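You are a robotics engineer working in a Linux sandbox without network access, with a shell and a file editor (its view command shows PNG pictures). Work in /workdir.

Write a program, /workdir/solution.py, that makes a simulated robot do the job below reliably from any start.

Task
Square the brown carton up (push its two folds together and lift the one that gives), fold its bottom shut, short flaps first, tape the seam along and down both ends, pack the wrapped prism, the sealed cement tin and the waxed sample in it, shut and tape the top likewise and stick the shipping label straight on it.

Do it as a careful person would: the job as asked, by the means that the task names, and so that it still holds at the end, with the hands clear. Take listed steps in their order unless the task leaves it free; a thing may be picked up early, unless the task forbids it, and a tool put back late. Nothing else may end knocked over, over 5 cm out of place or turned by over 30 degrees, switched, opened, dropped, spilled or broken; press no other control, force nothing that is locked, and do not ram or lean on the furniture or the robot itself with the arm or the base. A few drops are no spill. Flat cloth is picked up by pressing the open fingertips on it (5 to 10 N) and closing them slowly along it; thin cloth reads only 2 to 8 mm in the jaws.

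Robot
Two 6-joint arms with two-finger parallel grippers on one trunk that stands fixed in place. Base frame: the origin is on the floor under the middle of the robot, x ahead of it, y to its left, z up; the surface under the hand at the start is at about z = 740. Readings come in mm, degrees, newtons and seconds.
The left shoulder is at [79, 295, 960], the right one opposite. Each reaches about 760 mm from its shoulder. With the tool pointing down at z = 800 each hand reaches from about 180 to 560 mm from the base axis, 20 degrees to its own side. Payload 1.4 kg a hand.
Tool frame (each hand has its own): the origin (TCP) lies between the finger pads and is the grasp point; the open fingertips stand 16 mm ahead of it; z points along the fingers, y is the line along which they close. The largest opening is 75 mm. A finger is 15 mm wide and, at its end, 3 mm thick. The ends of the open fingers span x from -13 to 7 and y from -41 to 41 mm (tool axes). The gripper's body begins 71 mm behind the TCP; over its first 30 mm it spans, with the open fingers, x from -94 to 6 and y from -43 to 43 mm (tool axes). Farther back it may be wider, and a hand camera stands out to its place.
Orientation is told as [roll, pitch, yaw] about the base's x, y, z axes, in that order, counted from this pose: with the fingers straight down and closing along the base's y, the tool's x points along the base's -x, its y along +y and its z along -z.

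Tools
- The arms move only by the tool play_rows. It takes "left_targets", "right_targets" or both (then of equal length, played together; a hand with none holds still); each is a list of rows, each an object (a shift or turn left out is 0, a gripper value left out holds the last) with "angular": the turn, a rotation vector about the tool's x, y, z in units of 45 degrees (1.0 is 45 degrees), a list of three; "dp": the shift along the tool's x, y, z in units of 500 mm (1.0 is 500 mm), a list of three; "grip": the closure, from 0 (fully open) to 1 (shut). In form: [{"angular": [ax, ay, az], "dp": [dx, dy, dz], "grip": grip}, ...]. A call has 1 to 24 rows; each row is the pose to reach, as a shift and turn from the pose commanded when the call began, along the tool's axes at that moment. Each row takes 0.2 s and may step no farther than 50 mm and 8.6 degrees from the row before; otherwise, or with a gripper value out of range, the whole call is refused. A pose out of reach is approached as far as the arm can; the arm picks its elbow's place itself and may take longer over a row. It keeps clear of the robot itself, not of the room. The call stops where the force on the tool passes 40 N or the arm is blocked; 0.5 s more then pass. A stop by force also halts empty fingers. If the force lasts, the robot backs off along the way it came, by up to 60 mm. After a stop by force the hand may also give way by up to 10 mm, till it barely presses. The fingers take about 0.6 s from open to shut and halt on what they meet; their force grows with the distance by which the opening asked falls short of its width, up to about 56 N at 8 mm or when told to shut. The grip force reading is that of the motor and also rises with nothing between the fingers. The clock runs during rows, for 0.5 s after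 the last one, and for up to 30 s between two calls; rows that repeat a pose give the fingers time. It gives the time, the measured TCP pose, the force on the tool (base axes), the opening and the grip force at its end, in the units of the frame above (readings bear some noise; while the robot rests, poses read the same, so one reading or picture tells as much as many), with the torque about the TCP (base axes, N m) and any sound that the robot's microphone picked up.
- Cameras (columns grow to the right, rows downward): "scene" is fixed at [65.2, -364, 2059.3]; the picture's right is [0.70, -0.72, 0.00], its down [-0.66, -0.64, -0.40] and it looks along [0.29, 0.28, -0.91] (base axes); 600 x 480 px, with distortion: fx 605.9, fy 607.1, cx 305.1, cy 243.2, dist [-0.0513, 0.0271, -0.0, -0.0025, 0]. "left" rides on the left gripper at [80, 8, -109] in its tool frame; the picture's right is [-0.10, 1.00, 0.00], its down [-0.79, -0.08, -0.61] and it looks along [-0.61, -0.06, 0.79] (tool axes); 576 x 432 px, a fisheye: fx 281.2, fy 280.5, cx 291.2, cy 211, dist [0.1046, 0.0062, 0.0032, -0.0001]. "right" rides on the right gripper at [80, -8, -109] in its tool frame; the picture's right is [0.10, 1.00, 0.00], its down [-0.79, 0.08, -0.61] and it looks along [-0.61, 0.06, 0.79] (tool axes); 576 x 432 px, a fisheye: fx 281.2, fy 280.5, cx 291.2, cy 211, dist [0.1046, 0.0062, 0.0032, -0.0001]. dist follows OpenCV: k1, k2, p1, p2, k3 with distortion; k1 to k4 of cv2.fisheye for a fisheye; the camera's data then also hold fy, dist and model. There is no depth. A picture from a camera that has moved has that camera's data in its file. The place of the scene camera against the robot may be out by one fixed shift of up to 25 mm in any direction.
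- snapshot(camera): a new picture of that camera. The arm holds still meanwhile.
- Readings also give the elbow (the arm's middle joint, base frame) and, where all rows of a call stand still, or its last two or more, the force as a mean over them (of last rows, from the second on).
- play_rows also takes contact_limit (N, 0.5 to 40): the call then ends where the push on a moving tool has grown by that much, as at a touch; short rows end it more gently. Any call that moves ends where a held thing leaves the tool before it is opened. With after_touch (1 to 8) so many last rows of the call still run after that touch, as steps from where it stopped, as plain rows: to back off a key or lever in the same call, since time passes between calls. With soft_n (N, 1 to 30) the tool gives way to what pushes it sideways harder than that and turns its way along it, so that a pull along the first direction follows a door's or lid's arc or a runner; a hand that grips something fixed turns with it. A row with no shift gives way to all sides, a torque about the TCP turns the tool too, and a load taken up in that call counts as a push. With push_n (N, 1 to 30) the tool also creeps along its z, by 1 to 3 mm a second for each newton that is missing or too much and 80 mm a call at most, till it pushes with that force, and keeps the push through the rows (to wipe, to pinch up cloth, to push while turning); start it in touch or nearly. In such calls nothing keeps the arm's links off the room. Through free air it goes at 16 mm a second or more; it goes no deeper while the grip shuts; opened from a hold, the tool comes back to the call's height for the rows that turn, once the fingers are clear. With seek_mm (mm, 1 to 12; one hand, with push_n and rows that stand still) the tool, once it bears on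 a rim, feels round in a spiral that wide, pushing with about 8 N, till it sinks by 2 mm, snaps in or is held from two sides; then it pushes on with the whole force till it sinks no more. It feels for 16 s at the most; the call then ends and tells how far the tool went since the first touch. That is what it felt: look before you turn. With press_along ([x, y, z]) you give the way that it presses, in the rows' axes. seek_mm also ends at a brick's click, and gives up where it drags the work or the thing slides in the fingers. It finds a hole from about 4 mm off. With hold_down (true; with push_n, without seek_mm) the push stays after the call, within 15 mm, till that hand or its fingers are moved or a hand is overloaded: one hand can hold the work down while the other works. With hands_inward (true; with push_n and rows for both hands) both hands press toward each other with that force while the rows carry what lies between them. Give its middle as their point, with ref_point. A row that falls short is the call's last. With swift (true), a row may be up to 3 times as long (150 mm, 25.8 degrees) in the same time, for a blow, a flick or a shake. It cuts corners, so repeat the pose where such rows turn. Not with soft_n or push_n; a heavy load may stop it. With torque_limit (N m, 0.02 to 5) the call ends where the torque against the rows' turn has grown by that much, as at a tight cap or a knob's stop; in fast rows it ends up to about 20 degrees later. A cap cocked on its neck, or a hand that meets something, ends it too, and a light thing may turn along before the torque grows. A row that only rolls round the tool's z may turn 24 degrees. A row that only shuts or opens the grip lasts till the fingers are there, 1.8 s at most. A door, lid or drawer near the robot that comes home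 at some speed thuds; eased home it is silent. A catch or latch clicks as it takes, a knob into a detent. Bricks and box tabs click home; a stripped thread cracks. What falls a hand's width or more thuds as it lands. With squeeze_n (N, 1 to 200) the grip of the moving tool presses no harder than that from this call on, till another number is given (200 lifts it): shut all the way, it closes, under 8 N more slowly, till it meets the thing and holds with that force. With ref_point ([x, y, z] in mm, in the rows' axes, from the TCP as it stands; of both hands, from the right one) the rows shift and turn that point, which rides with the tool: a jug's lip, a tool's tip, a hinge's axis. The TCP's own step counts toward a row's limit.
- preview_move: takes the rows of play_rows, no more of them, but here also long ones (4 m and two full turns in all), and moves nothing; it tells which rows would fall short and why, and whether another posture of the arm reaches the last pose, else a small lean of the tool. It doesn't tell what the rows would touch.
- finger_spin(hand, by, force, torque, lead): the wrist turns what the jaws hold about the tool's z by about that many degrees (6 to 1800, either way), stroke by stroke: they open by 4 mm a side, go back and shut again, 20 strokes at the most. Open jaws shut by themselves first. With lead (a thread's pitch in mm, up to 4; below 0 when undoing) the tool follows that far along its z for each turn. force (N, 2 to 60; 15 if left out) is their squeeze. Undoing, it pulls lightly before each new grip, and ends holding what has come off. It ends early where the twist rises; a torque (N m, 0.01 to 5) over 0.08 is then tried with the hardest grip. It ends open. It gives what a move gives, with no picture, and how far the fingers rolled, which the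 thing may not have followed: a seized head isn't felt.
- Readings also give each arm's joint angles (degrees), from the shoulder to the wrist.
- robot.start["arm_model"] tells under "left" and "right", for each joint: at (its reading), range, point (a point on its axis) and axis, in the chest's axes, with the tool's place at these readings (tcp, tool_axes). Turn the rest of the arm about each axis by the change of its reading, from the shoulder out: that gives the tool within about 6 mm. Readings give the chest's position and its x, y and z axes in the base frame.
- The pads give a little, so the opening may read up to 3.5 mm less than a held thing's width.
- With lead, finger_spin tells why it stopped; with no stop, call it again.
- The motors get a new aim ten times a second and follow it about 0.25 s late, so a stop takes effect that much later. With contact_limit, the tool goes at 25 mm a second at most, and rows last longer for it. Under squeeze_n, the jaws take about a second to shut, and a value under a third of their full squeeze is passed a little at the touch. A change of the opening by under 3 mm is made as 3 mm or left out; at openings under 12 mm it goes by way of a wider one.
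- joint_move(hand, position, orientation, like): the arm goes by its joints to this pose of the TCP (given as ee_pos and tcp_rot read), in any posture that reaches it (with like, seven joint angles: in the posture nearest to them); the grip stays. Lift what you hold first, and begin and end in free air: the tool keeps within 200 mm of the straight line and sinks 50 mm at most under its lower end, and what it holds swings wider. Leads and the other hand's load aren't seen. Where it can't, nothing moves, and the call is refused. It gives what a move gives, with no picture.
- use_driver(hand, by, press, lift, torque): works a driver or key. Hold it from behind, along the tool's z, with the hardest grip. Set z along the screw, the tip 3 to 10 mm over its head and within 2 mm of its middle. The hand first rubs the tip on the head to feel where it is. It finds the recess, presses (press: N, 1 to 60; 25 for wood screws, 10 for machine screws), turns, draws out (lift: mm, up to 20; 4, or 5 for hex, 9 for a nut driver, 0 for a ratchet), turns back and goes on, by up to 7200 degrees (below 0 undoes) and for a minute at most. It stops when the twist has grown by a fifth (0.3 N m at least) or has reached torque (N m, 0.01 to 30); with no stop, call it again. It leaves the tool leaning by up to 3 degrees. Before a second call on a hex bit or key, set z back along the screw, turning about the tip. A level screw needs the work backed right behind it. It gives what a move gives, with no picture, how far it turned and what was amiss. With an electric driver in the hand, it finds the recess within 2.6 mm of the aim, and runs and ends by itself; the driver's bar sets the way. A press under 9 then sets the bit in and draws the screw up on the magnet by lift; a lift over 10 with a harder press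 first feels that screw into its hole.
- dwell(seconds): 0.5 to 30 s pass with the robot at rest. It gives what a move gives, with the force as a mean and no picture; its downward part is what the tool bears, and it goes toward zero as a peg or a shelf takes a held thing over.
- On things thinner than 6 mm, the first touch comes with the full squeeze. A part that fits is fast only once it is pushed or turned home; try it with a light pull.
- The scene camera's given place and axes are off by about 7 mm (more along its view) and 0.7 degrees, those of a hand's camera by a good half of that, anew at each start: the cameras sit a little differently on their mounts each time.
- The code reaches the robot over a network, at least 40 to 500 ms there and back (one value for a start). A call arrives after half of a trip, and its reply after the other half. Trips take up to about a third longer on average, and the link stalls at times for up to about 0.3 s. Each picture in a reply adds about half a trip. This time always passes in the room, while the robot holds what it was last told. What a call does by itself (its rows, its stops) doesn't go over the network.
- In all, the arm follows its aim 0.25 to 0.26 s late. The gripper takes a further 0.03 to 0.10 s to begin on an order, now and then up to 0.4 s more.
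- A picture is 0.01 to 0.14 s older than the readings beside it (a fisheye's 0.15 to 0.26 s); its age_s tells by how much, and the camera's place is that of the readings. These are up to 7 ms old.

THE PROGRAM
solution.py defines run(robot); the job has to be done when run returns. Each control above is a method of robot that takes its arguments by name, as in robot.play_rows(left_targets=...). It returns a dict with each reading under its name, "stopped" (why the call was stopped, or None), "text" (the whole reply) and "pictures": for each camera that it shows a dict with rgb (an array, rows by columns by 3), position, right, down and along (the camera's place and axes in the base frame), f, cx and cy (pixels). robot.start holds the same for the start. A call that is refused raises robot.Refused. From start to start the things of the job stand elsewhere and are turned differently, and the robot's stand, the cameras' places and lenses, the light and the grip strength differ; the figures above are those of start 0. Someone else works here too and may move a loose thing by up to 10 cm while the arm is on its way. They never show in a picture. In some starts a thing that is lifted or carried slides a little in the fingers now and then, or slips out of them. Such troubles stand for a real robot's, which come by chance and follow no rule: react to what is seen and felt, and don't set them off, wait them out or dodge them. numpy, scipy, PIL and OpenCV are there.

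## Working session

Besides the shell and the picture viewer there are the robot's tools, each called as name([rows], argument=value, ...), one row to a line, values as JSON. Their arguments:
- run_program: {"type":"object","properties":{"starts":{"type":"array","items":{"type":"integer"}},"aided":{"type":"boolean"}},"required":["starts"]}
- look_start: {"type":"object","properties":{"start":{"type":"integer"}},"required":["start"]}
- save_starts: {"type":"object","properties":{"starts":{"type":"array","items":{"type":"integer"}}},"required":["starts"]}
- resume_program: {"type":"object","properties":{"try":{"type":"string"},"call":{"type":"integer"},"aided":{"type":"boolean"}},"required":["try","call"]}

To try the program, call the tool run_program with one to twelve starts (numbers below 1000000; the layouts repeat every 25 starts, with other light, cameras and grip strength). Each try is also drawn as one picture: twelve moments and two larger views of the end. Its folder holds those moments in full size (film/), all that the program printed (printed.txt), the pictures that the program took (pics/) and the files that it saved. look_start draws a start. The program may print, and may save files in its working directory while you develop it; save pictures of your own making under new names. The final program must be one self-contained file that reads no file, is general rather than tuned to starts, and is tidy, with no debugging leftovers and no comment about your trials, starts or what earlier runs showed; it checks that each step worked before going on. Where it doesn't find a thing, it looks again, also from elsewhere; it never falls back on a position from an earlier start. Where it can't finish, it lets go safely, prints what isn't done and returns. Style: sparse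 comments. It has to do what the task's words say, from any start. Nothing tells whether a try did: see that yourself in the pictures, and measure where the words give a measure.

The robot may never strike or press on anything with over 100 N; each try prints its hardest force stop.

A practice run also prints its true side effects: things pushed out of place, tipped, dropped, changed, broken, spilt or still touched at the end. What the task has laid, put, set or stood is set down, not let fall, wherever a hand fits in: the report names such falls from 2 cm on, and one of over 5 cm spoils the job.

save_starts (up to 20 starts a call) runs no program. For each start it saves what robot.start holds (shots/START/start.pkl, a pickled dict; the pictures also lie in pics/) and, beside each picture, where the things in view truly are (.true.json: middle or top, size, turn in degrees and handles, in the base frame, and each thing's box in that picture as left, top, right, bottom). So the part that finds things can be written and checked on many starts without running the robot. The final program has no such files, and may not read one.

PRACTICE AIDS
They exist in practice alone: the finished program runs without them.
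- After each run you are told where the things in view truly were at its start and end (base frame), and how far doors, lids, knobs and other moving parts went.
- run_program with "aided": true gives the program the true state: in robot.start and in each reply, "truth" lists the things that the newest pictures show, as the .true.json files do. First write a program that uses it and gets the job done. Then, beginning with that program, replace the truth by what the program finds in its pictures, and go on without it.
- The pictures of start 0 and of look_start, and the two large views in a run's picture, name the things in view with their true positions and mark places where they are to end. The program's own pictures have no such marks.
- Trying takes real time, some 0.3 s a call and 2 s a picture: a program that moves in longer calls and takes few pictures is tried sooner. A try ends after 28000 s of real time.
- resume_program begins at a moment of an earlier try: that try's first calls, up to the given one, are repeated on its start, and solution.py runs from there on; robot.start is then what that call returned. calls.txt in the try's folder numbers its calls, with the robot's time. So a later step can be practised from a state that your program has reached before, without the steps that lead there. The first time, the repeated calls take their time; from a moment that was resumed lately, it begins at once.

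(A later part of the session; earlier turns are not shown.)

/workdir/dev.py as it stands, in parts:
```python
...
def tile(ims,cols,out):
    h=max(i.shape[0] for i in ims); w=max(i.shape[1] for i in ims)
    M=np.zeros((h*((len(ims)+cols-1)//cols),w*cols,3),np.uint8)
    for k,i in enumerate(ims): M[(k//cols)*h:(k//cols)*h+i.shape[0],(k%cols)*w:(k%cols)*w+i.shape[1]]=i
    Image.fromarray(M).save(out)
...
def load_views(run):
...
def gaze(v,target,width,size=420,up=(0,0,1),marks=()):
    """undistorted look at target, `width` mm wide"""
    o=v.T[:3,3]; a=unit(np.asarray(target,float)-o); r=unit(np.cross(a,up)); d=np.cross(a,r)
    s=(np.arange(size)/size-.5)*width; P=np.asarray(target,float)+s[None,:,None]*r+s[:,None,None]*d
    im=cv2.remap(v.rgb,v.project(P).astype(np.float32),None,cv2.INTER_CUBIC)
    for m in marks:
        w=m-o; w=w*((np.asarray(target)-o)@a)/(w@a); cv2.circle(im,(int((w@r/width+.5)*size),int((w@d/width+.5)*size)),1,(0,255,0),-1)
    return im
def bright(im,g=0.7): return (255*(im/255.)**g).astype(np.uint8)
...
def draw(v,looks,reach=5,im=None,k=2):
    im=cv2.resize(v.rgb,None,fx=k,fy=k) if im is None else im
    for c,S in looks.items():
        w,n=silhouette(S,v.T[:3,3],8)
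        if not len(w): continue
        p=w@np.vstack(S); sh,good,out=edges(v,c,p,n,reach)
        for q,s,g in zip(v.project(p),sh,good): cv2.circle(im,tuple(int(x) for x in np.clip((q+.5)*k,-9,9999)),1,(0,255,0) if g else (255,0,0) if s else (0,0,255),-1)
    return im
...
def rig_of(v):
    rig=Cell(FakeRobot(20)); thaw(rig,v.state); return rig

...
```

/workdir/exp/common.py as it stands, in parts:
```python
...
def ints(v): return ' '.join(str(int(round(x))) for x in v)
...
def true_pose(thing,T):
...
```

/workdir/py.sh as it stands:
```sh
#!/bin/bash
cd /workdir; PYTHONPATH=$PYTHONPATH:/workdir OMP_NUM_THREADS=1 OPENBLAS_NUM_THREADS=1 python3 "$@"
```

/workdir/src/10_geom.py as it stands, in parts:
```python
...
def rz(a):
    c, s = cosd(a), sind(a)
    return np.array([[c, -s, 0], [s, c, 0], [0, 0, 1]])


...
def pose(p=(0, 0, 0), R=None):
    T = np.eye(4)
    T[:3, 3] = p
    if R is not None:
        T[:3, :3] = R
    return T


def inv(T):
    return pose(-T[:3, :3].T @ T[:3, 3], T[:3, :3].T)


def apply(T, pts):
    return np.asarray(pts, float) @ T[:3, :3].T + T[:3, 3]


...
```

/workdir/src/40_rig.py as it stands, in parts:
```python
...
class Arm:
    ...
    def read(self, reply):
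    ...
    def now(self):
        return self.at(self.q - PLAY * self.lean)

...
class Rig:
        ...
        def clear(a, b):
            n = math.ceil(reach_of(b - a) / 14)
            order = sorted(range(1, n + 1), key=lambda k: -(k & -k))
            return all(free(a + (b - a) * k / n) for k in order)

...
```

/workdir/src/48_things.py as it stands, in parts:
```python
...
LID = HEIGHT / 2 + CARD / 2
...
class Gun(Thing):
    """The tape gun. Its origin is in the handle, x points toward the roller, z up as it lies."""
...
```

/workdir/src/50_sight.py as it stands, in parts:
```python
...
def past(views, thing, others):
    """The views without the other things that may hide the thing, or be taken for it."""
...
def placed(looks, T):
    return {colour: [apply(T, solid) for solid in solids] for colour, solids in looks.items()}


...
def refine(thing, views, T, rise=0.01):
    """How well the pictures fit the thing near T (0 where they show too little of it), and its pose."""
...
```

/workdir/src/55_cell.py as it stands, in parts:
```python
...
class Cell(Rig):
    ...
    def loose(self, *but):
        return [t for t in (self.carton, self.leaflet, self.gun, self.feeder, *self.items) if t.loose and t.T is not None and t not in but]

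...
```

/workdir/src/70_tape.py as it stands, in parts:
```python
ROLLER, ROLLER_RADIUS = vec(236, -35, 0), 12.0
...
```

run_program(starts=[11,4,13,17], aided=true)

```text
start 11: the program ran to its end; ended at 906 s after 479 calls; force stops 0; side effects: ship carton back is still touched; picture: runs/110_start11/film.png
truly, at the start (base frame, mm): wrapped prism middle [563.0, 95.0, 760.0], turned 86.0 degrees; brown carton inside top [517.0, -262.0, 818.0], turned -115.0 degrees; sealed cement tin middle [538.0, -50.0, 760.0], turned 150.0 degrees; waxed sample middle [637.0, -95.0, 760.0], turned 3.0 degrees; shipping label middle [718.0, -1.0, 815.0], turned -102.0 degrees; brown carton front bottom flap middle [477.0, -243.0, 742.0], turned to 0.0 degrees (shut 90.0, open 0.0); brown carton left bottom flap middle [496.0, -213.0, 748.0], turned to 0.0 degrees (shut 90.0, open 0.0); brown carton back bottom flap middle [414.0, -379.0, 751.0], turned to 0.0 degrees (shut 90.0, open 0.0); brown carton right bottom flap middle [402.0, -413.0, 744.0], turned to -0.0 degrees (shut 90.0, open 0.0); brown carton left wall middle [572.0, -249.0, 748.0], turned to 2.0 degrees (shut 90.0, open 0.0); brown carton back wall middle [494.0, -417.0, 751.0], turned to 178.0 degrees (shut 90.0, open 0.0); brown carton left top flap middle [649.0, -285.0, 748.0], turned to 0.0 degrees (shut 90.0, open 0.0); brown carton front top flap middle [638.0, -319.0, 742.0], turned to 0.0 degrees (shut 90.0, open 0.0); brown carton back top flap middle [574.0, -455.0, 751.0], turned to 0.0 degrees (shut 90.0, open 0.0)
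truly, at the end (base frame, mm): brown carton middle [335.0, -47.0, 64.0], turned -136.0 degrees; wrapped prism middle [563.0, 149.0, 760.0], turned 102.0 degrees; brown carton inside top [272.0, 15.0, 56.0], turned -136.0 degrees; sealed cement tin middle [554.0, 278.0, 760.0], turned 156.0 degrees; waxed sample middle [474.0, -513.0, 760.0], turned -35.0 degrees; shipping label middle [718.0, -1.0, 815.0], turned -102.0 degrees; red tape gun middle [438.0, -667.0, 769.0], turned 21.0 degrees
truly, parts that move: brown carton front bottom flap turns from 90 (shut) to 0 (open) degrees: 0 at the start, -2.3 to 90.3 on the way, 90.3 at the end; brown carton left bottom flap turns from 90 (shut) to 0 (open) degrees: 0 at the start, 0 to 140.4 on the way, 90 at the end; brown carton back bottom flap turns from 90 (shut) to 0 (open) degrees: 0 at the start, -2.3 to 90.3 on the way, 90.3 at the end; brown carton right bottom flap turns from 90 (shut) to 0 (open) degrees: -0 at the start, -0 to 131.6 on the way, 90 at the end; brown carton left wall turns from 90 (shut) to 0 (open) degrees: 2 at the start, 2 to 135 on the way, 88.6 at the end; brown carton back wall turns from 90 (shut) to 0 (open) degrees: 178 at the start, 45 to 178 on the way, 91.4 at the end; brown carton left top flap turns from 90 (shut) to 0 (open) degrees: 0 at the start, 0 to 0 on the way, -0 at the end; brown carton front top flap turns from 90 (shut) to 0 (open) degrees: 0 at the start, -0.3 to 1.3 on the way, 1.2 at the end
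setback: found elsewhere than expected: carton
setback: the tape gun has been held up
setback: the tape has not taken on the second end
setback: the carton is not to be found
setback: the carton is not to be found
setback: the carton is not to be found
setback: the carton is not to be found

start 4: the program ran to its end; ended at 628 s after 265 calls; force stops 0; side effects: none; picture: runs/110_start4/film.png
truly, at the start (base frame, mm): brown carton middle [500.0, -241.0, 742.0], turned -92.0 degrees; wrapped prism middle [468.0, 92.0, 760.0], turned 172.0 degrees; brown carton inside top [456.0, -239.0, 818.0], turned -92.0 degrees; sealed cement tin middle [591.0, 3.0, 760.0], turned 30.0 degrees; waxed sample middle [447.0, 215.0, 760.0], turned -6.0 degrees; shipping label middle [725.0, -6.0, 815.0], turned -66.0 degrees; brown carton left bottom flap middle [417.0, -203.0, 748.0], turned to 0.0 degrees (shut 90.0, open 0.0); brown carton front bottom flap middle [412.0, -238.0, 742.0], turned to 0.0 degrees (shut 90.0, open 0.0); brown carton left wall middle [502.0, -206.0, 748.0], turned to 2.0 degrees (shut 90.0, open 0.0); brown carton back bottom flap middle [406.0, -388.0, 751.0], turned to 0.0 degrees (shut 90.0, open 0.0); brown carton left top flap middle [587.0, -209.0, 748.0], turned to 0.0 degrees (shut 90.0, open 0.0); brown carton right bottom flap middle [409.0, -423.0, 744.0], turned to -0.0 degrees (shut 90.0, open 0.0); brown carton back wall middle [495.0, -391.0, 751.0], turned to 178.0 degrees (shut 90.0, open 0.0); brown carton front top flap middle [589.0, -244.0, 742.0], turned to 0.0 degrees (shut 90.0, open 0.0); brown carton right wall middle [494.0, -426.0, 744.0], turned to 2.0 degrees (shut 90.0, open 0.0);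 brown carton back top flap middle [584.0, -394.0, 751.0], turned to 0.0 degrees (shut 90.0, open 0.0)
truly, at the end (base frame, mm): brown carton middle [423.0, -157.0, 866.0], turned -27.0 degrees; wrapped prism middle [468.0, 92.0, 760.0], turned 172.0 degrees; brown carton inside top [458.0, -89.0, 911.0], turned -27.0 degrees; sealed cement tin middle [433.0, 308.0, 760.0], turned 36.0 degrees; waxed sample middle [447.0, 215.0, 760.0], turned -6.0 degrees; shipping label middle [725.0, -6.0, 815.0], turned -66.0 degrees; brown carton left wall middle [359.0, -39.0, 866.0], turned to 89.4 degrees (shut 90.0, open 0.0)
truly, parts that move: brown carton left bottom flap turns from 90 (shut) to 0 (open) degrees: 0 at the start, 0 to 135.1 on the way, 87.1 at the end; brown carton front bottom flap turns from 90 (shut) to 0 (open) degrees: 0 at the start, -0.8 to 79.9 on the way, 45.4 at the end; brown carton left wall turns from 90 (shut) to 0 (open) degrees: 2 at the start, 2 to 135 on the way, 89.4 at the end; brown carton back bottom flap turns from 90 (shut) to 0 (open) degrees: 0 at the start, -3.4 to 79.6 on the way, 41.9 at the end; brown carton left top flap turns from 90 (shut) to 0 (open) degrees: 0 at the start, 0 to 0.1 on the way, 0.1 at the end; brown carton right bottom flap turns from 90 (shut) to 0 (open) degrees: -0 at the start, -0 to 134.6 on the way, 86.8 at the end; brown carton back wall turns from 90 (shut) to 0 (open) degrees: 178 at the start, 45 to 178 on the way, 90.6 at the end; brown carton front top flap turns from 90 (shut) to 0 (open) degrees: 0 at the start, -0.6 to 2.2 on the way, 0.1 at the end
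setback: the wrapped prism is not where it was
setback: the tape gun is not where it was
setback: the tape gun is not where it was
setback: the tape gun is not where it was
setback: the tape gun is not where it was
setback: the tape gun is not where it was
setback: the tape gun is not where it was

start 13: the program ran to its end; ended at 853 s after 373 calls; force stops 0; side effects: none; picture: runs/110_start13/film.png
truly, at the start (base frame, mm): brown carton middle [422.0, 21.0, 742.0], turned -68.0 degrees; wrapped prism middle [301.0, 258.0, 760.0], turned -83.0 degrees; brown carton inside top [381.0, 4.0, 818.0], turned -68.0 degrees; sealed cement tin middle [585.0, 80.0, 760.0], turned -167.0 degrees; waxed sample middle [357.0, 344.0, 760.0], turned 172.0 degrees; shipping label middle [500.0, 337.0, 815.0], turned -61.0 degrees; brown carton left bottom flap middle [330.0, 22.0, 748.0], turned to 0.0 degrees (shut 90.0, open 0.0); brown carton front bottom flap middle [340.0, -12.0, 742.0], turned to 0.0 degrees (shut 90.0, open 0.0); label feeder middle [523.0, 350.0, 777.0], turned -61.0 degrees; brown carton back bottom flap middle [395.0, -151.0, 751.0], turned to 0.0 degrees (shut 90.0, open 0.0); brown carton left wall middle [409.0, 53.0, 748.0], turned to 2.0 degrees (shut 90.0, open 0.0); brown carton right bottom flap middle [412.0, -183.0, 744.0], turned to -0.0 degrees (shut 90.0, open 0.0); brown carton back wall middle [478.0, -118.0, 751.0], turned to 178.0 degrees (shut 90.0, open 0.0); brown carton right wall middle [491.0, -151.0, 744.0], turned to 2.0 degrees (shut 90.0, open 0.0); brown carton left top flap middle [488.0, 85.0, 748.0], turned to 0.0 degrees (shut 90.0, open 0.0); brown carton front top flap middle [505.0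, 54.0, 742.0], turned to 0.0 degrees (shut 90.0, open 0.0)
truly, at the end (base frame, mm): brown carton middle [411.0, -170.0, 866.0], turned -22.0 degrees; wrapped prism middle [301.0, 258.0, 760.0], turned -83.0 degrees; brown carton inside top [440.0, -99.0, 911.0], turned -22.0 degrees; sealed cement tin middle [585.0, 80.0, 760.0], turned -167.0 degrees; waxed sample middle [357.0, 344.0, 760.0], turned 172.0 degrees; shipping label middle [500.0, 337.0, 815.0], turned -61.0 degrees; label feeder middle [523.0, 350.0, 777.0], turned -61.0 degrees; brown carton front bottom flap middle [409.0, -175.0, 955.0], turned to -8.7 degrees (shut 90.0, open 0.0); brown carton front top flap middle [411.0, -169.0, 778.0], turned to 0.8 degrees (shut 90.0, open 0.0); red tape gun middle [573.0, -387.0, 769.0], turned 24.0 degrees; brown carton left bottom flap middle [359.0, -69.0, 951.0], turned to 10.5 degrees (shut 90.0, open 0.0)
truly, parts that move: brown carton left bottom flap turns from 90 (shut) to 0 (open) degrees: 0 at the start, 0 to 27.9 on the way, 10.5 at the end; brown carton front bottom flap turns from 90 (shut) to 0 (open) degrees: 0 at the start, -37.6 to 0.3 on the way, -8.7 at the end; brown carton back bottom flap turns from 90 (shut) to 0 (open) degrees: 0 at the start, -23.4 to 0.7 on the way, -8 at the end; brown carton left wall turns from 90 (shut) to 0 (open) degrees: 2 at the start, 2 to 135 on the way, 75.2 at the end; brown carton right bottom flap turns from 90 (shut) to 0 (open) degrees: -0 at the start, -0 to 11.8 on the way, 1.1 at the end; brown carton back wall turns from 90 (shut) to 0 (open) degrees: 178 at the start, 45 to 178 on the way, 104.8 at the end; brown carton right wall turns from 90 (shut) to 0 (open) degrees: 2 at the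 start, 2 to 135 on the way, 75.2 at the end; brown carton left top flap turns from 90 (shut) to 0 (open) degrees: 0 at the start, 0 to 0 on the way, 0 at the end
setback: a short flap has not stayed down
setback: the flap is not in the jaws
setback: found elsewhere than expected: wrapped prism
setback: the flap is not in the jaws
setback: the flap is not in the jaws
setback: the flap is not in the jaws
setback: the flap is not in the jaws

start 17: the program ran to its end; ended at 1190 s after 624 calls; force stops 0; side effects: none; picture: runs/110_start17/film.png
truly, at the start (base frame, mm): brown carton middle [462.0, 19.0, 742.0], turned -86.0 degrees; wrapped prism middle [342.0, 297.0, 760.0], turned -92.0 degrees; brown carton inside top [418.0, 16.0, 818.0], turned -86.0 degrees; sealed cement tin middle [452.0, 189.0, 760.0], turned -76.0 degrees; waxed sample middle [432.0, 328.0, 760.0], turned 29.0 degrees; shipping label middle [562.0, 278.0, 815.0], turned -74.0 degrees; brown carton left bottom flap middle [375.0, 49.0, 748.0], turned to 0.0 degrees (shut 90.0, open 0.0); brown carton front bottom flap middle [374.0, 14.0, 742.0], turned to 0.0 degrees (shut 90.0, open 0.0); brown carton back bottom flap middle [383.0, -136.0, 751.0], turned to 0.0 degrees (shut 90.0, open 0.0); brown carton left wall middle [460.0, 54.0, 748.0], turned to 2.0 degrees (shut 90.0, open 0.0); brown carton back wall middle [472.0, -130.0, 751.0], turned to 178.0 degrees (shut 90.0, open 0.0); label feeder middle [587.0, 285.0, 777.0], turned -74.0 degrees; brown carton left top flap middle [545.0, 59.0, 748.0], turned to 0.0 degrees (shut 90.0, open 0.0); brown carton front top flap middle [551.0, 25.0, 742.0], turned to 0.0 degrees (shut 90.0, open 0.0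); brown carton back top flap middle [560.0, -125.0, 751.0], turned to 0.0 degrees (shut 90.0, open 0.0)
truly, at the end (base frame, mm): brown carton middle [450.0, -181.0, 792.0], turned 121.0 degrees; wrapped prism middle [560.0, -123.0, 767.0], turned 123.0 degrees; sealed cement tin middle [532.0, -194.0, 767.0], turned -26.0 degrees; waxed sample middle [510.0, -147.0, 763.0], turned 52.0 degrees; shipping label middle [562.0, 278.0, 815.0], turned -74.0 degrees; brown carton front top flap middle [473.0, -168.0, 870.0], turned to 44.6 degrees (shut 90.0, open 0.0); brown carton left top flap middle [554.0, -205.0, 842.0], turned to 86.4 degrees (shut 90.0, open 0.0); label feeder middle [587.0, 285.0, 777.0], turned -74.0 degrees; red tape gun middle [589.0, -384.0, 769.0], turned 61.0 degrees; brown carton left wall middle [573.0, -238.0, 792.0], turned to 90.0 degrees (shut 90.0, open 0.0); brown carton right top flap middle [478.0, -79.0, 841.0], turned to 86.5 degrees (shut 90.0, open 0.0); brown carton left bottom flap middle [554.0, -205.0, 745.0], turned to 89.7 degrees (shut 90.0, open 0.0); brown carton back top flap middle [559.0, -116.0, 871.0], turned to 44.0 degrees (shut 90.0, open 0.0)
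truly, parts that move: brown carton left bottom flap turns from 90 (shut) to 0 (open) degrees: 0 at the start, 0 to 137.1 on the way, 89.7 at the end; brown carton front bottom flap turns from 90 (shut) to 0 (open) degrees: 0 at the start, -0.3 to 90.3 on the way, 90 at the end; brown carton back bottom flap turns from 90 (shut) to 0 (open) degrees: 0 at the start, -1 to 90.3 on the way, 90 at the end; brown carton left wall turns from 90 (shut) to 0 (open) degrees: 2 at the start, 2 to 135 on the way, 90 at the end; brown carton back wall turns from 90 (shut) to 0 (open) degrees: 178 at the start, 45 to 178 on the way, 90 at the end; brown carton left top flap turns from 90 (shut) to 0 (open) degrees: 0 at the start, 0 to 125.3 on the way, 86.4 at the end; brown carton front top flap turns from 90 (shut) to 0 (open) degrees: 0 at the start, -4.8 to 79.7 on the way, 44.6 at the end; brown carton back top flap turns from 90 (shut) to 0 (open) degrees: 0 at the start, -1 to 79.7 on the way, 44 at the end
setback: there is no tape on the seam
setback: stopped in row 6 (left hand): the held thing left the tool; the commanded pose is now the measured one
setback: the tape gun is not in the jaws
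setback: the tape gun cannot be taken
setback: the tape gun cannot be taken
setback: the tape gun cannot be taken
setback: the tape gun cannot be taken
setback: the tape gun cannot be taken
```

```bash
cd /workdir && awk '/^== 2/,/^== 3/' runs/110_start11/log.txt | grep -vE "own|took" | cut -c1-130 | head -24; awk '/^== 5/,0' runs/110_start11/log.txt | grep -v follow | cut -c1-140 | head -48
```

```text
== 2 squaring the carton #38 t59 cpu7
position squaring_cost (557 -281 -115) here 999
   goal (460 -146 -92) 46
shift sealed cement tin left (537 -51 -90) to (551 280 -84) 5
shift waxed sample right (637 -94 -90) to (496 70 -96) 5
position squaring_cost (462 -140 -93) here 26
shift wrapped prism left (563 98 -94) to (560 152 -78) 32
   pushed 25 #111 th 26 off -2 0 0 rot 0 0 -1 0 0 0 0/0 0 0 -
   swing 88 -13 -3 -2 #113 th 96 off 0 -3 0 rot 0 0 -2 0 0 0 0/0 0 - 0
   swing 95 -5 -3 -5 #115 th 101 off 1 -3 0 rot 0 0 -2 0 0 0 0/0 0 - 0
   swing 111 -6 -4 -11 #120 th 118 off 1 -3 0 rot 0 0 -2 0 0 0 0/0 0 - 0
   swing 123 -1 -7 -10 #122 th 128 off 1 -3 0 rot 0 0 -2 0 0 0 0/0 0 - 0
   swing 135 13 -6 -5 #124 th 135 off 1 -3 0 rot 0 0 -2 0 0 0 0/0 0 - 0
   swing 147 15 -4 9 #126 th 135 off -29 -3 0 rot 0 0 -2 0 0 0 0/0 0 - 0
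   swing 88 0 -1 1 #129 th 92 off -35 0 0 rot 0 0 -1 0 0 0 0/0 - 0 0
== 3 folding the short bottom flaps #134 t236 cpu29 th 92 0 0 0 0/0 - - 0
== 5 taping the bottom #256 t499 cpu82 th 88 - 88 45 44/- - 0 -
position taping_cost (486 -49 -23) here 29
gun (404 -681 4) 999 to (362 -706 22) 18
    own 259 tape gun 0.93 (406 -682 4) err 4 0 0 1
   took tape gun 21.8
    own 271 tape gun 0.80 (365 -707 21) err 4 -2 0 0
   took tape gun 21.8
   pin 1 -3 #288 th 88 off 0 1 0 rot 0 0 0 90 90 90 90/- 0 1 -
   gun -126 -56 92 6 0 at -124 0 -63 F -7 0 -5
rip, rip    gun -98 19 90 0 0 at -94 2 14 F -4 -2 -3
rip, rip    gun -42 12 83 0 -7 at -42 4 8 F -3 -1 3
   on #296 th 88 off 0 0 0 rot 0 0 0 90 90 90 90/- 0 1 -
rip, rip, rip    gun 90 12 42 0 -7 at 101 -2 4 F 0 -2 3
rip    held #304 th 88 off -18 -8 0 rot 0 0 -2 90 90 90 90/0 - 1 -
   gun 128 -18 36 0 -1 at 133 -19 10 F 2 1 0
TROUBLE 305 the tape gun has been held up ['tape', 'run_seam', 'go']
snap position taping_cost (464 -50 -25) here 56
    own 325 tape gun 0.77 (368 -715 21) err 5 -3 0 0
   took tape gun 21.8
   pin 1 -3 #343 th 88 off 0 -2 0 rot 0 0 1 90 90 90 90/- 0 - -2
   gun -126 -56 92 6 0 at -123 0 -60 F -9 -2 -4
rip, rip    gun -98 19 90 0 0 at -96 0 16 F -3 -2 -2
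rip, rip    gun -42 12 83 0 -7 at -40 5 5 F -4 -1 3
   on #350 th 89 off 0 -2 0 rot 0 0 1 90 90 90 90/- 0 - -2
rip, rip    gun 90 12 42 0 -7 at 120 0 -11 F 3 1 3
   held #358 th 89 off -65 -20 1 rot 6 -25 -7 90 90 90 90/0 - - -1
snap, thud    gun 128 -18 36 0 -1 at 129 4 -24 F -1 0 -2
   gun 126 -20 36 -5 -1 at 108 14 -19 F 0 0 -3
   gun 122 -44 36 -6 -1 at 96 22 -41 F 0 0 -2
   gun 122 -44 60 -4 -1 at 90 16 -45 F 1 0 -6
   gun 150 -44 60 0 0 at 150 2 -49 F 0 -1 -5
   cut 2 0 #364
TROUBLE 367 the tape has not taken on the second end ['tape', 'run_seam']
    saw 381 carton 0.25 (832 330 -55) err ?
    saw 384 carton 0.13 (1153 -103 -136) err ?
    saw 384 carton 0.00 False err ?
    saw 388 carton 0.16 (1123 -109 -117) err ?
    saw 388 carton 0.00 False err ?
    saw 391 carton 0.18 (513 -700 -28) err ?
    saw 391 carton 0.00 False err ?
    saw 395 carton 0.00 False err ?
    saw 395 carton 0.00 False err ?
    saw 399 carton 0.12 (1123 -109 -117) err ?
    saw 399 carton 0.00 False err ?
TROUBLE 399 the carton is not to be found ['survey', 'find_carton']
    saw 406 carton 0.24 (835 327 -56) err ?
    saw 409 carton 0.00 False err ?
    saw 409 carton 0.00 False err ?
```

```bash
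cd /workdir && cat runs/110_start4/log.txt | grep -vE "follow|swing|turn " | cut -c1-140 | head -40; echo; cat runs/110_start13/log.txt | grep -vE "follow|swing|turn " | cut -c1-140 | head -30
```

```text
== 0 measuring the arms #0 t0 cpu0
    saw 7 carton 0.96 (481 -375 90) err 134 -15 0 -178
misfit 0.29
== 1 finding the things #37 t93 cpu5
== 2 squaring the carton #41 t96 cpu7
position squaring_cost (500 -241 -92) here 999
   goal (443 -108 -84) 18
shift sealed cement tin left (589 1 -90) to (430 312 -84) 5
    own 44 sealed cement tin 0.85 (591 6 -90) err 2 3 0 0
   took sealed cement tin 53.2
    saw 57 sealed cement tin 0.68 (429 312 -84) err -1 6 0 0
position squaring_cost (448 -126 -85) here 14
   pushed 23 #80 th 23 off -1 1 0 rot 0 0 0 0 0 0 0/0 0 - 0
== 3 folding the short bottom flaps #104 t244 cpu20 th 90 - - - -/- - - -
position short_cost (447 -126 818 z->-176) here 999
   goal (422 -31 -87) 12
shift wrapped prism right (466 92 173) to (429 -397 179) 6
    own 108 wrapped prism 0.00 (467 97 172) err 1 -4 0 0
TROUBLE 108 the wrapped prism is not where it was ['fold_short', 'position', 'make_room', 'shift_item', 'take', 'sight']
    saw 116 sealed cement tin 0.71 (429 312 -84) err 0 6 0 0
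position short_cost (446 -125 818 z->-176) here 999
   goal (423 -86 -90) 10
   stand left 20 -52 77 110 [ 0.9  0.  -0.5] 9
   raised #122 th 87 off 0 25 -32 rot -13 -4 0 0 0 0 0/0 0 1 0
   stood #127 th 87 off -40 53 24 rot -89 -5 -1 0 0 0 -2/0 0 1 0
position short_cost (416 -90 -90) here 3
   in [5, 2] #145 th 87 off 3 1 -2 rot 2 0 0 135 135 -1 -1/2 0 1 -
== 4 folding the long bottom flaps #152 t382 cpu46 th 87 - 82 - -/- 0 - -
position closing_cost (417 -92 -90) here 999
   goal (456 -90 -25) 26
position closing_cost (461 -86 -27) here 32
== 5 taping the bottom #208 t521 cpu63 th 90 - - - -/- - - -
position taping_cost (458 -87 -27) here 25
gun (467 -641 -5) 999 to (450 -616 37) 9
    own 211 tape gun 0.00 (475 -644 -5) err 10 -1 0 0
TROUBLE 211 the tape gun is not where it was ['tape', 'ready_gun', 'turn_gun', 'take', 'sight']
    saw 218 label feeder 0.52 (724 -4 -66) err -2 0 0 0
position taping_cost (458 -87 -28) here 17
gun (467 -642 -5) 999 to (449 -617 37) 9
    own 221 tape gun 0.00 (473 -644 -5) err 7 -1 0 0

== 0 measuring the arms #0 t0 cpu0
    saw 7 carton 0.98 (415 31 -69) err -12 -2 0 -1
misfit 0.36
== 1 finding the things #35 t68 cpu5
== 2 squaring the carton #39 t72 cpu7
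position squaring_cost (421 20 -68) here 999
   goal (394 -44 -84) 14
position squaring_cost (406 -42 -83) here 37
   goal (394 -44 -84) 13
position squaring_cost (392 -41 -85) here 9
   pushed 21 #71 th 22 off -5 3 0 rot 0 0 0 0 0 0 0/0 0 0 -
== 3 folding the short bottom flaps #95 t196 cpu25 th 93 0 0 - 0/- 0 - -
position short_cost (393 -20 818 z->-176) here 999
   goal (428 -22 -82) 8
   stand left 35 -52 77 111 [ 0.7  0.  -0.7] 10
   raised #102 th 85 off -1 47 -67 rot -27 -8 -2 0 0 0 0/0 0 - 0
   stood #107 th 82 off 2 61 -30 rot 89 9 3 0 0 0 1/0 0 1 0
    saw 112 carton 0.63 (427 -41 -79) err -6 1 0 1
position short_cost (427 -41 -79) here 3
   in [15, 33] #125 th 30 off 35 27 0 rot 0 0 23 8 26 -38 -6/-2 0 -6 4
    saw 132 carton 0.40 (436 -50 -44) err -36 9 0 0
    saw 135 carton 0.54 (473 -115 -44) err 36 -11 0 1
   flap 1 80 32 32
TROUBLE 135 a short flap has not stayed down ['fold_short']
    saw 142 carton 0.40 (436 -50 -44) err -37 9 0 0
    saw 145 carton 0.54 (474 -114 -44) err 36 -11 0 1
    saw 145 label feeder 0.51 (497 335 -61) err 0 -3 0 0
    saw 145 sealed cement tin 0.83 (578 83 -90) err 6 -4 0 0
position short_cost (474 -114 -44) here 999
   goal (428 -30 -90) 4
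```

```bash
cd /workdir && cat > /tmp/a.py <<'E'
exec(open('/workdir/dev.py').read())
ims=[]
V=load_views('110_start4')
for v in V:
    if v.n in (108,211):
        rig=rig_of(v); v.tints=rig.tints; t=rig.items[0] if v.n==108 else rig.gun; w=past([v],t,rig.loose(t))[0]
        print(refine(t,[v],t.T)[0],refine(t,[w],t.T)[0],v.clear.mean(),w.clear.mean(),v.joints)
        ims.append(cv2.resize(bright(v.rgb*(0.4+0.6*w.clear[...,None])),(400,300)))
V=load_views('110_start13')
for v in V:
    if v.n in (110,115,125,130): ims.append(bright(gaze(v,(430,-40,930),450,400,up=(0,0,1)))[50:350]); print(v.n,v.camera)
tile(ims,3,'/workdir/v/a.png')
print([(v.n,v.camera) for v in V if 108<v.n<132])
E
./py.sh /tmp/a.py 2>&1 | tail -12
```

```text
0.0 0.0 0.73172 0.7178955 {'left': array([-12.3,   3.2,  97.4,  80.6,  91.8, -51.2]), 'right': array([ 50.2,  56.4,  56.5,  44.5, 119. ,  53.7])}
0.0 0.0 0.7408863 0.7275029 {'left': array([-12.4,   3.3,  98.5,  80.2,  91.2, -51.2]), 'right': array([-43.7,  48.8,  71.6,  32.6,  71.6, -33.7])}
110 scene
115 scene
125 scene
130 scene
[(110, 'scene'), (111, 'left'), (112, 'right'), (115, 'scene'), (125, 'scene'), (130, 'scene'), (131, 'left')]
```

View /workdir/v/a.png

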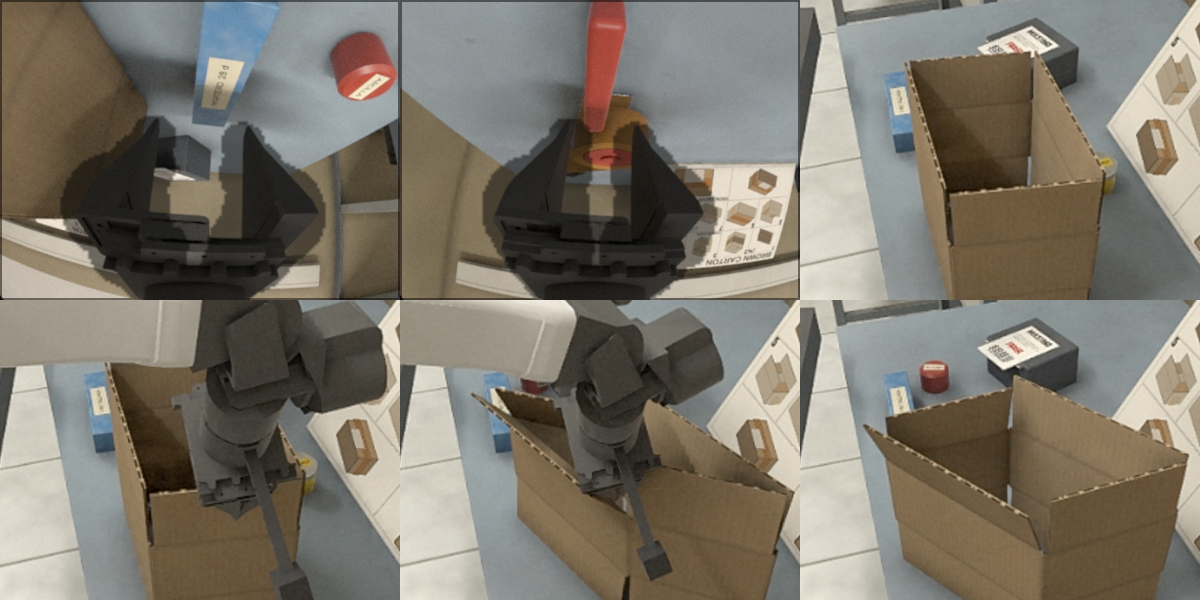

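```bash
cd /workdir && grep -E "tail|^== (5|12) " runs/110_start17/log.txt | cut -c1-100; grep -n -B12 -A22 "no tape on the seam" runs/110_start17/log.txt | grep -vE "follow" | cut -d- -f2- | cut -c1-170
```

```text
== 5 taping the bottom #197 t397 cpu59 th 90 86 87 44 41/0 1 0 -
   tail 6 5 5 5 5 5 0 0 0 0
== 12 taping the top #541 t1063 cpu105 th 90 - 90 90 -/86 86 45 44
   gun -126 -56 92 6 0 at -122 2 -61 F -8 -1 -4
rip, rip    gun -98 19 90 0 0 at -93 1 15 F -5 -1 -3
rip, rip    gun -42 12 83 0 -7 at -48 2 12 F -3 0 4
   on #238 th 90 off 1 1 0 rot 0 0 -1 90 90 90 90/- 1 1 -
rip, rip    gun 90 12 42 0 -7 at 94 -4 11 F -1 -1 3
   held #246 th 90 off 1 2 0 rot 0 0 -1 90 90 90 90/0 1 1 -
snap, rip    gun 128 -18 36 0 -1 at 128 3 -23 F 0 0 -2
rip    gun 126 -20 36 -5 -1 at 124 6 -25 F 5 -1 -2
rip    gun 122 -44 36 -6 -1 at 123 3 -46 F 5 0 -2
snap    gun 122 -44 60 -4 -1 at 126 -3 -42 F 7 0 -6
   gun 150 -44 60 0 0 at 148 -2 -40 F -2 -1 -3
   cut 2 1 #252 th 90 off 1 3 0 rot 0 0 -1 90 90 90 90/0 1 0 -
70:TROUBLE 265 there is no tape on the seam ['tape']
position taping_cost (468 -132 -29) here 999
   goal (450 -62 -24) 15
position taping_cost (451 -54 -26) here 13
    own 286 tape gun 0.78 (516 -474 57) err 2 -3 0 0
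   took tape gun 21.8
   pin 0 -8 #303 th 90 off 0 3 0 rot 0 0 0 90 90 90 90/- 1 -2 -
   gun -126 -56 92 6 0 at -121 3 -60 F -9 -2 -4
rip, rip    gun -98 19 90 0 0 at -95 2 18 F -3 -2 -4
rip, rip    gun -42 12 83 0 -7 at -49 0 15 F -2 -1 3
   on #310 th 90 off 0 3 0 rot 0 0 0 90 90 90 90/- 1 -2 -
rip, rip, rip, rip    gun 90 12 42 0 -7 at 95 -4 15 F 0 0 5
   held #318 th 90 off 0 2 0 rot 0 0 0 90 90 90 90/- 1 -2 -
   gun 128 -18 36 0 -1 at 129 3 -25 F 1 0 -2
rip    gun 126 -20 36 -5 -1 at 126 3 -24 F 5 1 -2
```

```bash
cd /workdir && grep -n -B5 -A10 "TROUBLE.*left the tool" runs/110_start17/log.txt | cut -d- -f2- | cut -c1-170; awk '/^== 12/,0' runs/110_start17/log.txt | cut -c1-150 | head -12; cat > /tmp/a.py <<'E'
exec(open('/workdir/dev.py').read())
ims=[]
V=load_views('110_start17')
for v in V:
    if v.n in (263,): B=rig_of(v).carton.T; ims.append(bright(gaze(v,apply(B,(0,0,LID)),330,400)))
    if v.step==12 and v.camera=='scene' and len(ims)<4: ims.append(bright(gaze(v,(560,-350,770),700,400))); print(v.n)
tile(ims,4,'/workdir/v/a.png')
E
./py.sh /tmp/a.py 2>&1 | tail -12
```

```text
== 8 packing the tin #395 t803 cpu93 th 90 90 90 - -/1 1 0 -
pack sealed cement tin left 18 56 -14
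    own 398 sealed cement tin 0.90 (452 187 -90) err 2 -1 0 0
   took sealed cement tin 52.9
!! 402 ['stopped in row 6 (left hand): the held thing left the tool; the commanded pose is now the measured one']
120:TROUBLE 402 stopped in row 6 (left hand): the held thing left the tool; the commanded pose is now the measured one ['pack', 'go']
    saw 409 tape gun 0.00 False err ?
    saw 412 tape gun 0.00 False err ?
    saw 412 tape gun 0.00 False err ?
   inside sealed cement tin left 0
   inside sealed cement tin right 0
pack sealed cement tin left 23 56 -14
    own 426 sealed cement tin 0.69 (475 178 -90) err 2 0 0 0
   took sealed cement tin 52.9
   down 2 -1 7 #437 th 90 off 0 0 0 rot 0 0 0 90 90 90 90/- 1 0 0
   inside sealed cement tin None 528
== 12 taping the top #541 t1063 cpu105 th 90 - 90 90 -/86 86 45 44
position taping_cost (515 -144 -59) here 12
    own 544 tape gun 0.78 (524 -470 57) err 1 -3 0 0
   took tape gun 0.0
TROUBLE 549 the tape gun is not in the jaws ['tape', 'take']
    saw 557 tape gun 0.00 False err ?
    saw 560 tape gun 0.00 False err ?
    saw 560 tape gun 0.00 False err ?
position taping_cost (515 -143 -59) here 7
gun (562 -476 63) 999 to False 999
gun (562 -476 63) 999 to False 999
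TROUBLE 564 the tape gun cannot be taken ['tape', 'ready_gun']
543
555
560
```

View /workdir/v/a.png

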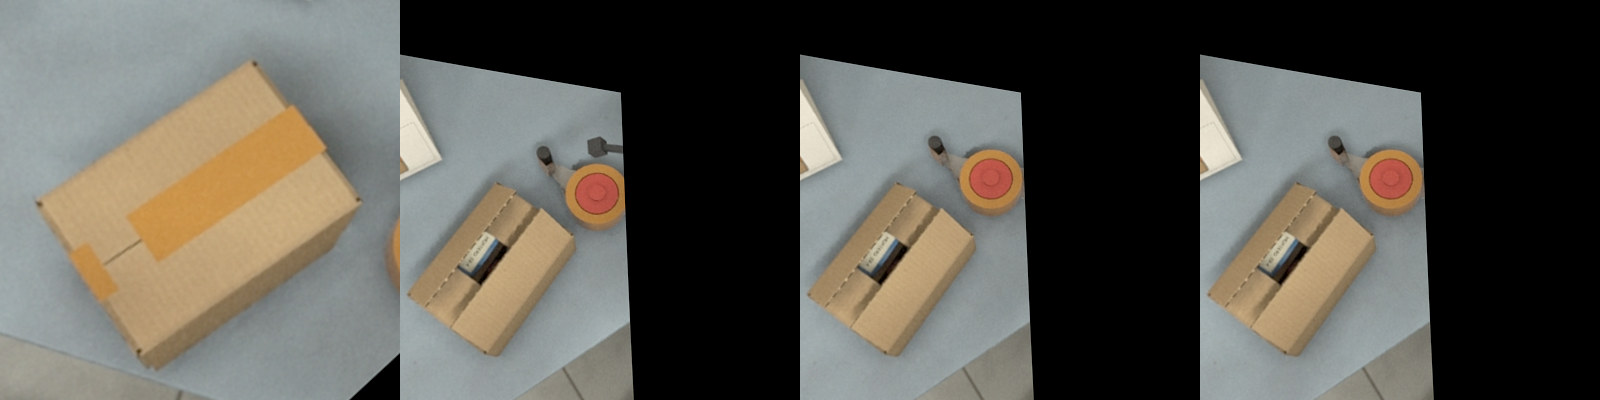

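```bash
cd /workdir && cat > exp/gunoff.py <<'E'
exec(open('/workdir/dev.py').read())
ims=[]
for run in sys.argv[1:]:
    V=load_views(run); out=[]
    for v in V:
        if v.step in (5,12) and v.camera=='scene' and v.openings['right']<25 and 'red tape gun' in v.truth:
            rig=rig_of(v); a=rig.arm['right']; P=true_pose(rig.carton,v.truth); g=v.truth['red tape gun']
            if a.grasp is None or P is None: continue
            S=P@pose((0,0,LID),rz(180)); G=inv(S)@a.now@inv(a.grasp); r=apply(G,ROLLER)
            if abs(r[2]-12)>12: continue
            h=apply(inv(S),g['handles'][0]); c=apply(inv(S),g['centre']); dh=h-G[:3,3]; dc=c-apply(G,(94.5,17,0))
            out.append(f"#{v.n} x{r[0]:.0f} y{r[1]:.0f} dh {ints(dh)} dc {ints(dc)}")
            if run=='110_start17' and v.n in (246,318): ims.append(bright(gaze(v,apply(S,(80,0,20)),260,400)))
    print(run,*out,sep=' | ')
print(g)
if ims: tile(ims,4,'/workdir/v/a.png')
E
./py.sh exp/gunoff.py 110_start17 110_start11 109_start8 109_start7 108_start0 108_start6 2>&1 | tail -12
```

```text
110_start17 | #238 x-44 y2 dh 0 9 -1 dc 0 -1 1 | #246 x98 y-0 dh -2 9 1 dc -1 0 3 | #310 x-44 y2 dh 0 9 -4 dc 0 0 -2 | #318 x97 y-1 dh -4 8 -2 dc -4 1 -1
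110_start11 | #296 x-40 y4 dh 3 3 3 dc 3 3 4 | #304 x78 y-5 dh 4 2 1 dc 4 2 3 | #350 x-37 y3 dh 4 3 6 dc 3 2 7 | #358 x37 y-19 dh 6 3 6 dc 6 0 8
109_start8 | #262 x-38 y0 dh 3 4 3 dc 3 3 4 | #270 x88 y-3 dh 4 3 2 dc 4 1 5 | #330 x-40 y1 dh 4 4 3 dc 3 3 4 | #338 x96 y-4 dh 6 1 2 dc 5 0 4 | #586 x-338 y26 dh 1 7 -3 dc 1 7 -4 | #597 x-338 y26 dh 1 7 -2 dc 1 7 -4 | #604 x-36 y4 dh 0 4 5 dc 0 3 6 | #609 x95 y-1 dh 4 2 2 dc 4 2 4
109_start7 | #233 x-32 y8 dh 0 3 7 dc 1 1 8 | #241 x96 y2 dh 2 4 5 dc 2 3 7 | #301 x-34 y7 dh 1 5 7 dc 1 3 7 | #309 x97 y2 dh 2 4 4 dc 2 2 6 | #513 x-277 y12 dh -2 4 -1 dc -2 5 -1 | #524 x-277 y12 dh -2 4 0 dc -1 5 -1 | #531 x-35 y8 dh -1 3 8 dc -1 1 8 | #536 x94 y3 dh 3 2 7 dc 3 0 8
108_start0 | #263 x-33 y7 dh 3 2 5 dc 3 0 6 | #271 x95 y-4 dh 5 2 3 dc 5 1 3 | #534 x-213 y27 dh 1 1 -1 dc 0 2 -1 | #547 x-213 y27 dh 2 2 -1 dc 1 2 -2 | #554 x-42 y5 dh 0 1 2 dc 2 0 2 | #559 x90 y-2 dh 3 0 0 dc 2 -1 1
108_start6 | #211 x-38 y3 dh 0 4 2 dc -1 2 3 | #219 x97 y-3 dh 1 4 2 dc 1 3 4 | #294 x-34 y4 dh 1 4 4 dc 0 1 5 | #302 x97 y-0 dh 3 4 4 dc 3 2 6 | #498 x-170 y-98 dh -1 1 -6 dc -1 3 -7 | #511 x-170 y-98 dh -1 2 -6 dc -1 4 -7 | #518 x-40 y4 dh -2 3 3 dc -1 1 4 | #523 x95 y2 dh 1 3 4 dc 1 1 5 | #559 x-138 y-89 dh -1 2 -6 dc -1 3 -7 | #572 x-138 y-89 dh -1 2 -5 dc -1 4 -7 | #579 x-39 y2 dh -1 3 2 dc -1 1 3 | #584 x96 y3 dh 1 3 4 dc 1 1 6 | #620 x-124 y-106 dh -1 1 -5 dc -1 2 -7 | #633 x-124 y-106 dh -1 1 -5 dc -1 2 -7 | #640 x-40 y-0 dh -1 3 2 dc -1 1 2 | #645 x97 y0 dh 1 3 3 dc 1 0 4
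{'name': 'red tape gun', 'centre': [500.0, 17.0, 936.0], 'size': [307.0, 125.0, 58.0], 'yaw': -74.0, 'tilt': 91, 'foot_top_z': [771.0, 1101.0], 'handles': [[484.0, 76.0, 1009.0]]}
```

View /workdir/v/a.png

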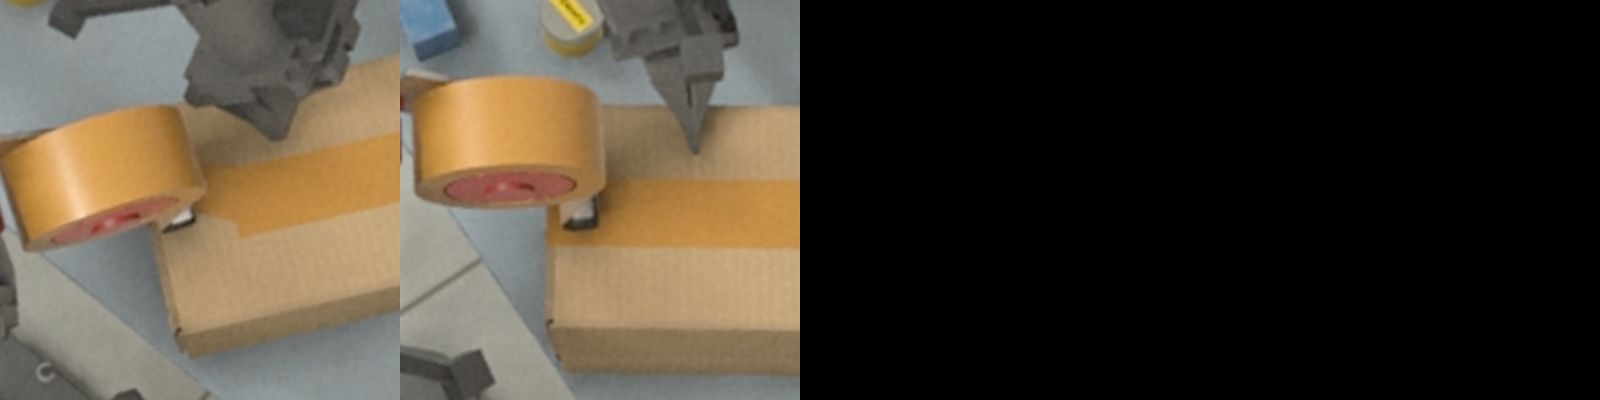

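```bash
cd /workdir && cat > exp/inhand.py <<'E'
exec(open('/workdir/dev.py').read())
ims=[]; D=[]
for run in '110_start17 110_start11 109_start8 109_start7 108_start0 108_start6 109_start15 108_start5'.split():
    V=load_views(run)
    for k,v in enumerate(V):
        if v.step in (5,12) and v.camera=='right' and v.openings['right']<25:
            rig=rig_of(v); a=rig.arm['right']; v.tints=rig.tints
            if a.grasp is None: continue
            D.append((run,v,a.now,a.grasp,v.truth.get('red tape gun')))
import pickle
for run,v,H,g,t in D: v.rgb; v.state=None
pickle.dump([(r,vars(v),H,g,t) for r,v,H,g,t in D],open('/tmp/inhand.pkl','wb'))
for run,v,H,g,t in [D[0],D[2],D[6]]: ims.append(draw(v,placed(Gun.looks,H@inv(g)),k=1))
tile(ims,3,'/workdir/v/a.png'); print(len(D))
E
./py.sh exp/inhand.py 2>&1 | tail -12
```

```text
22
```

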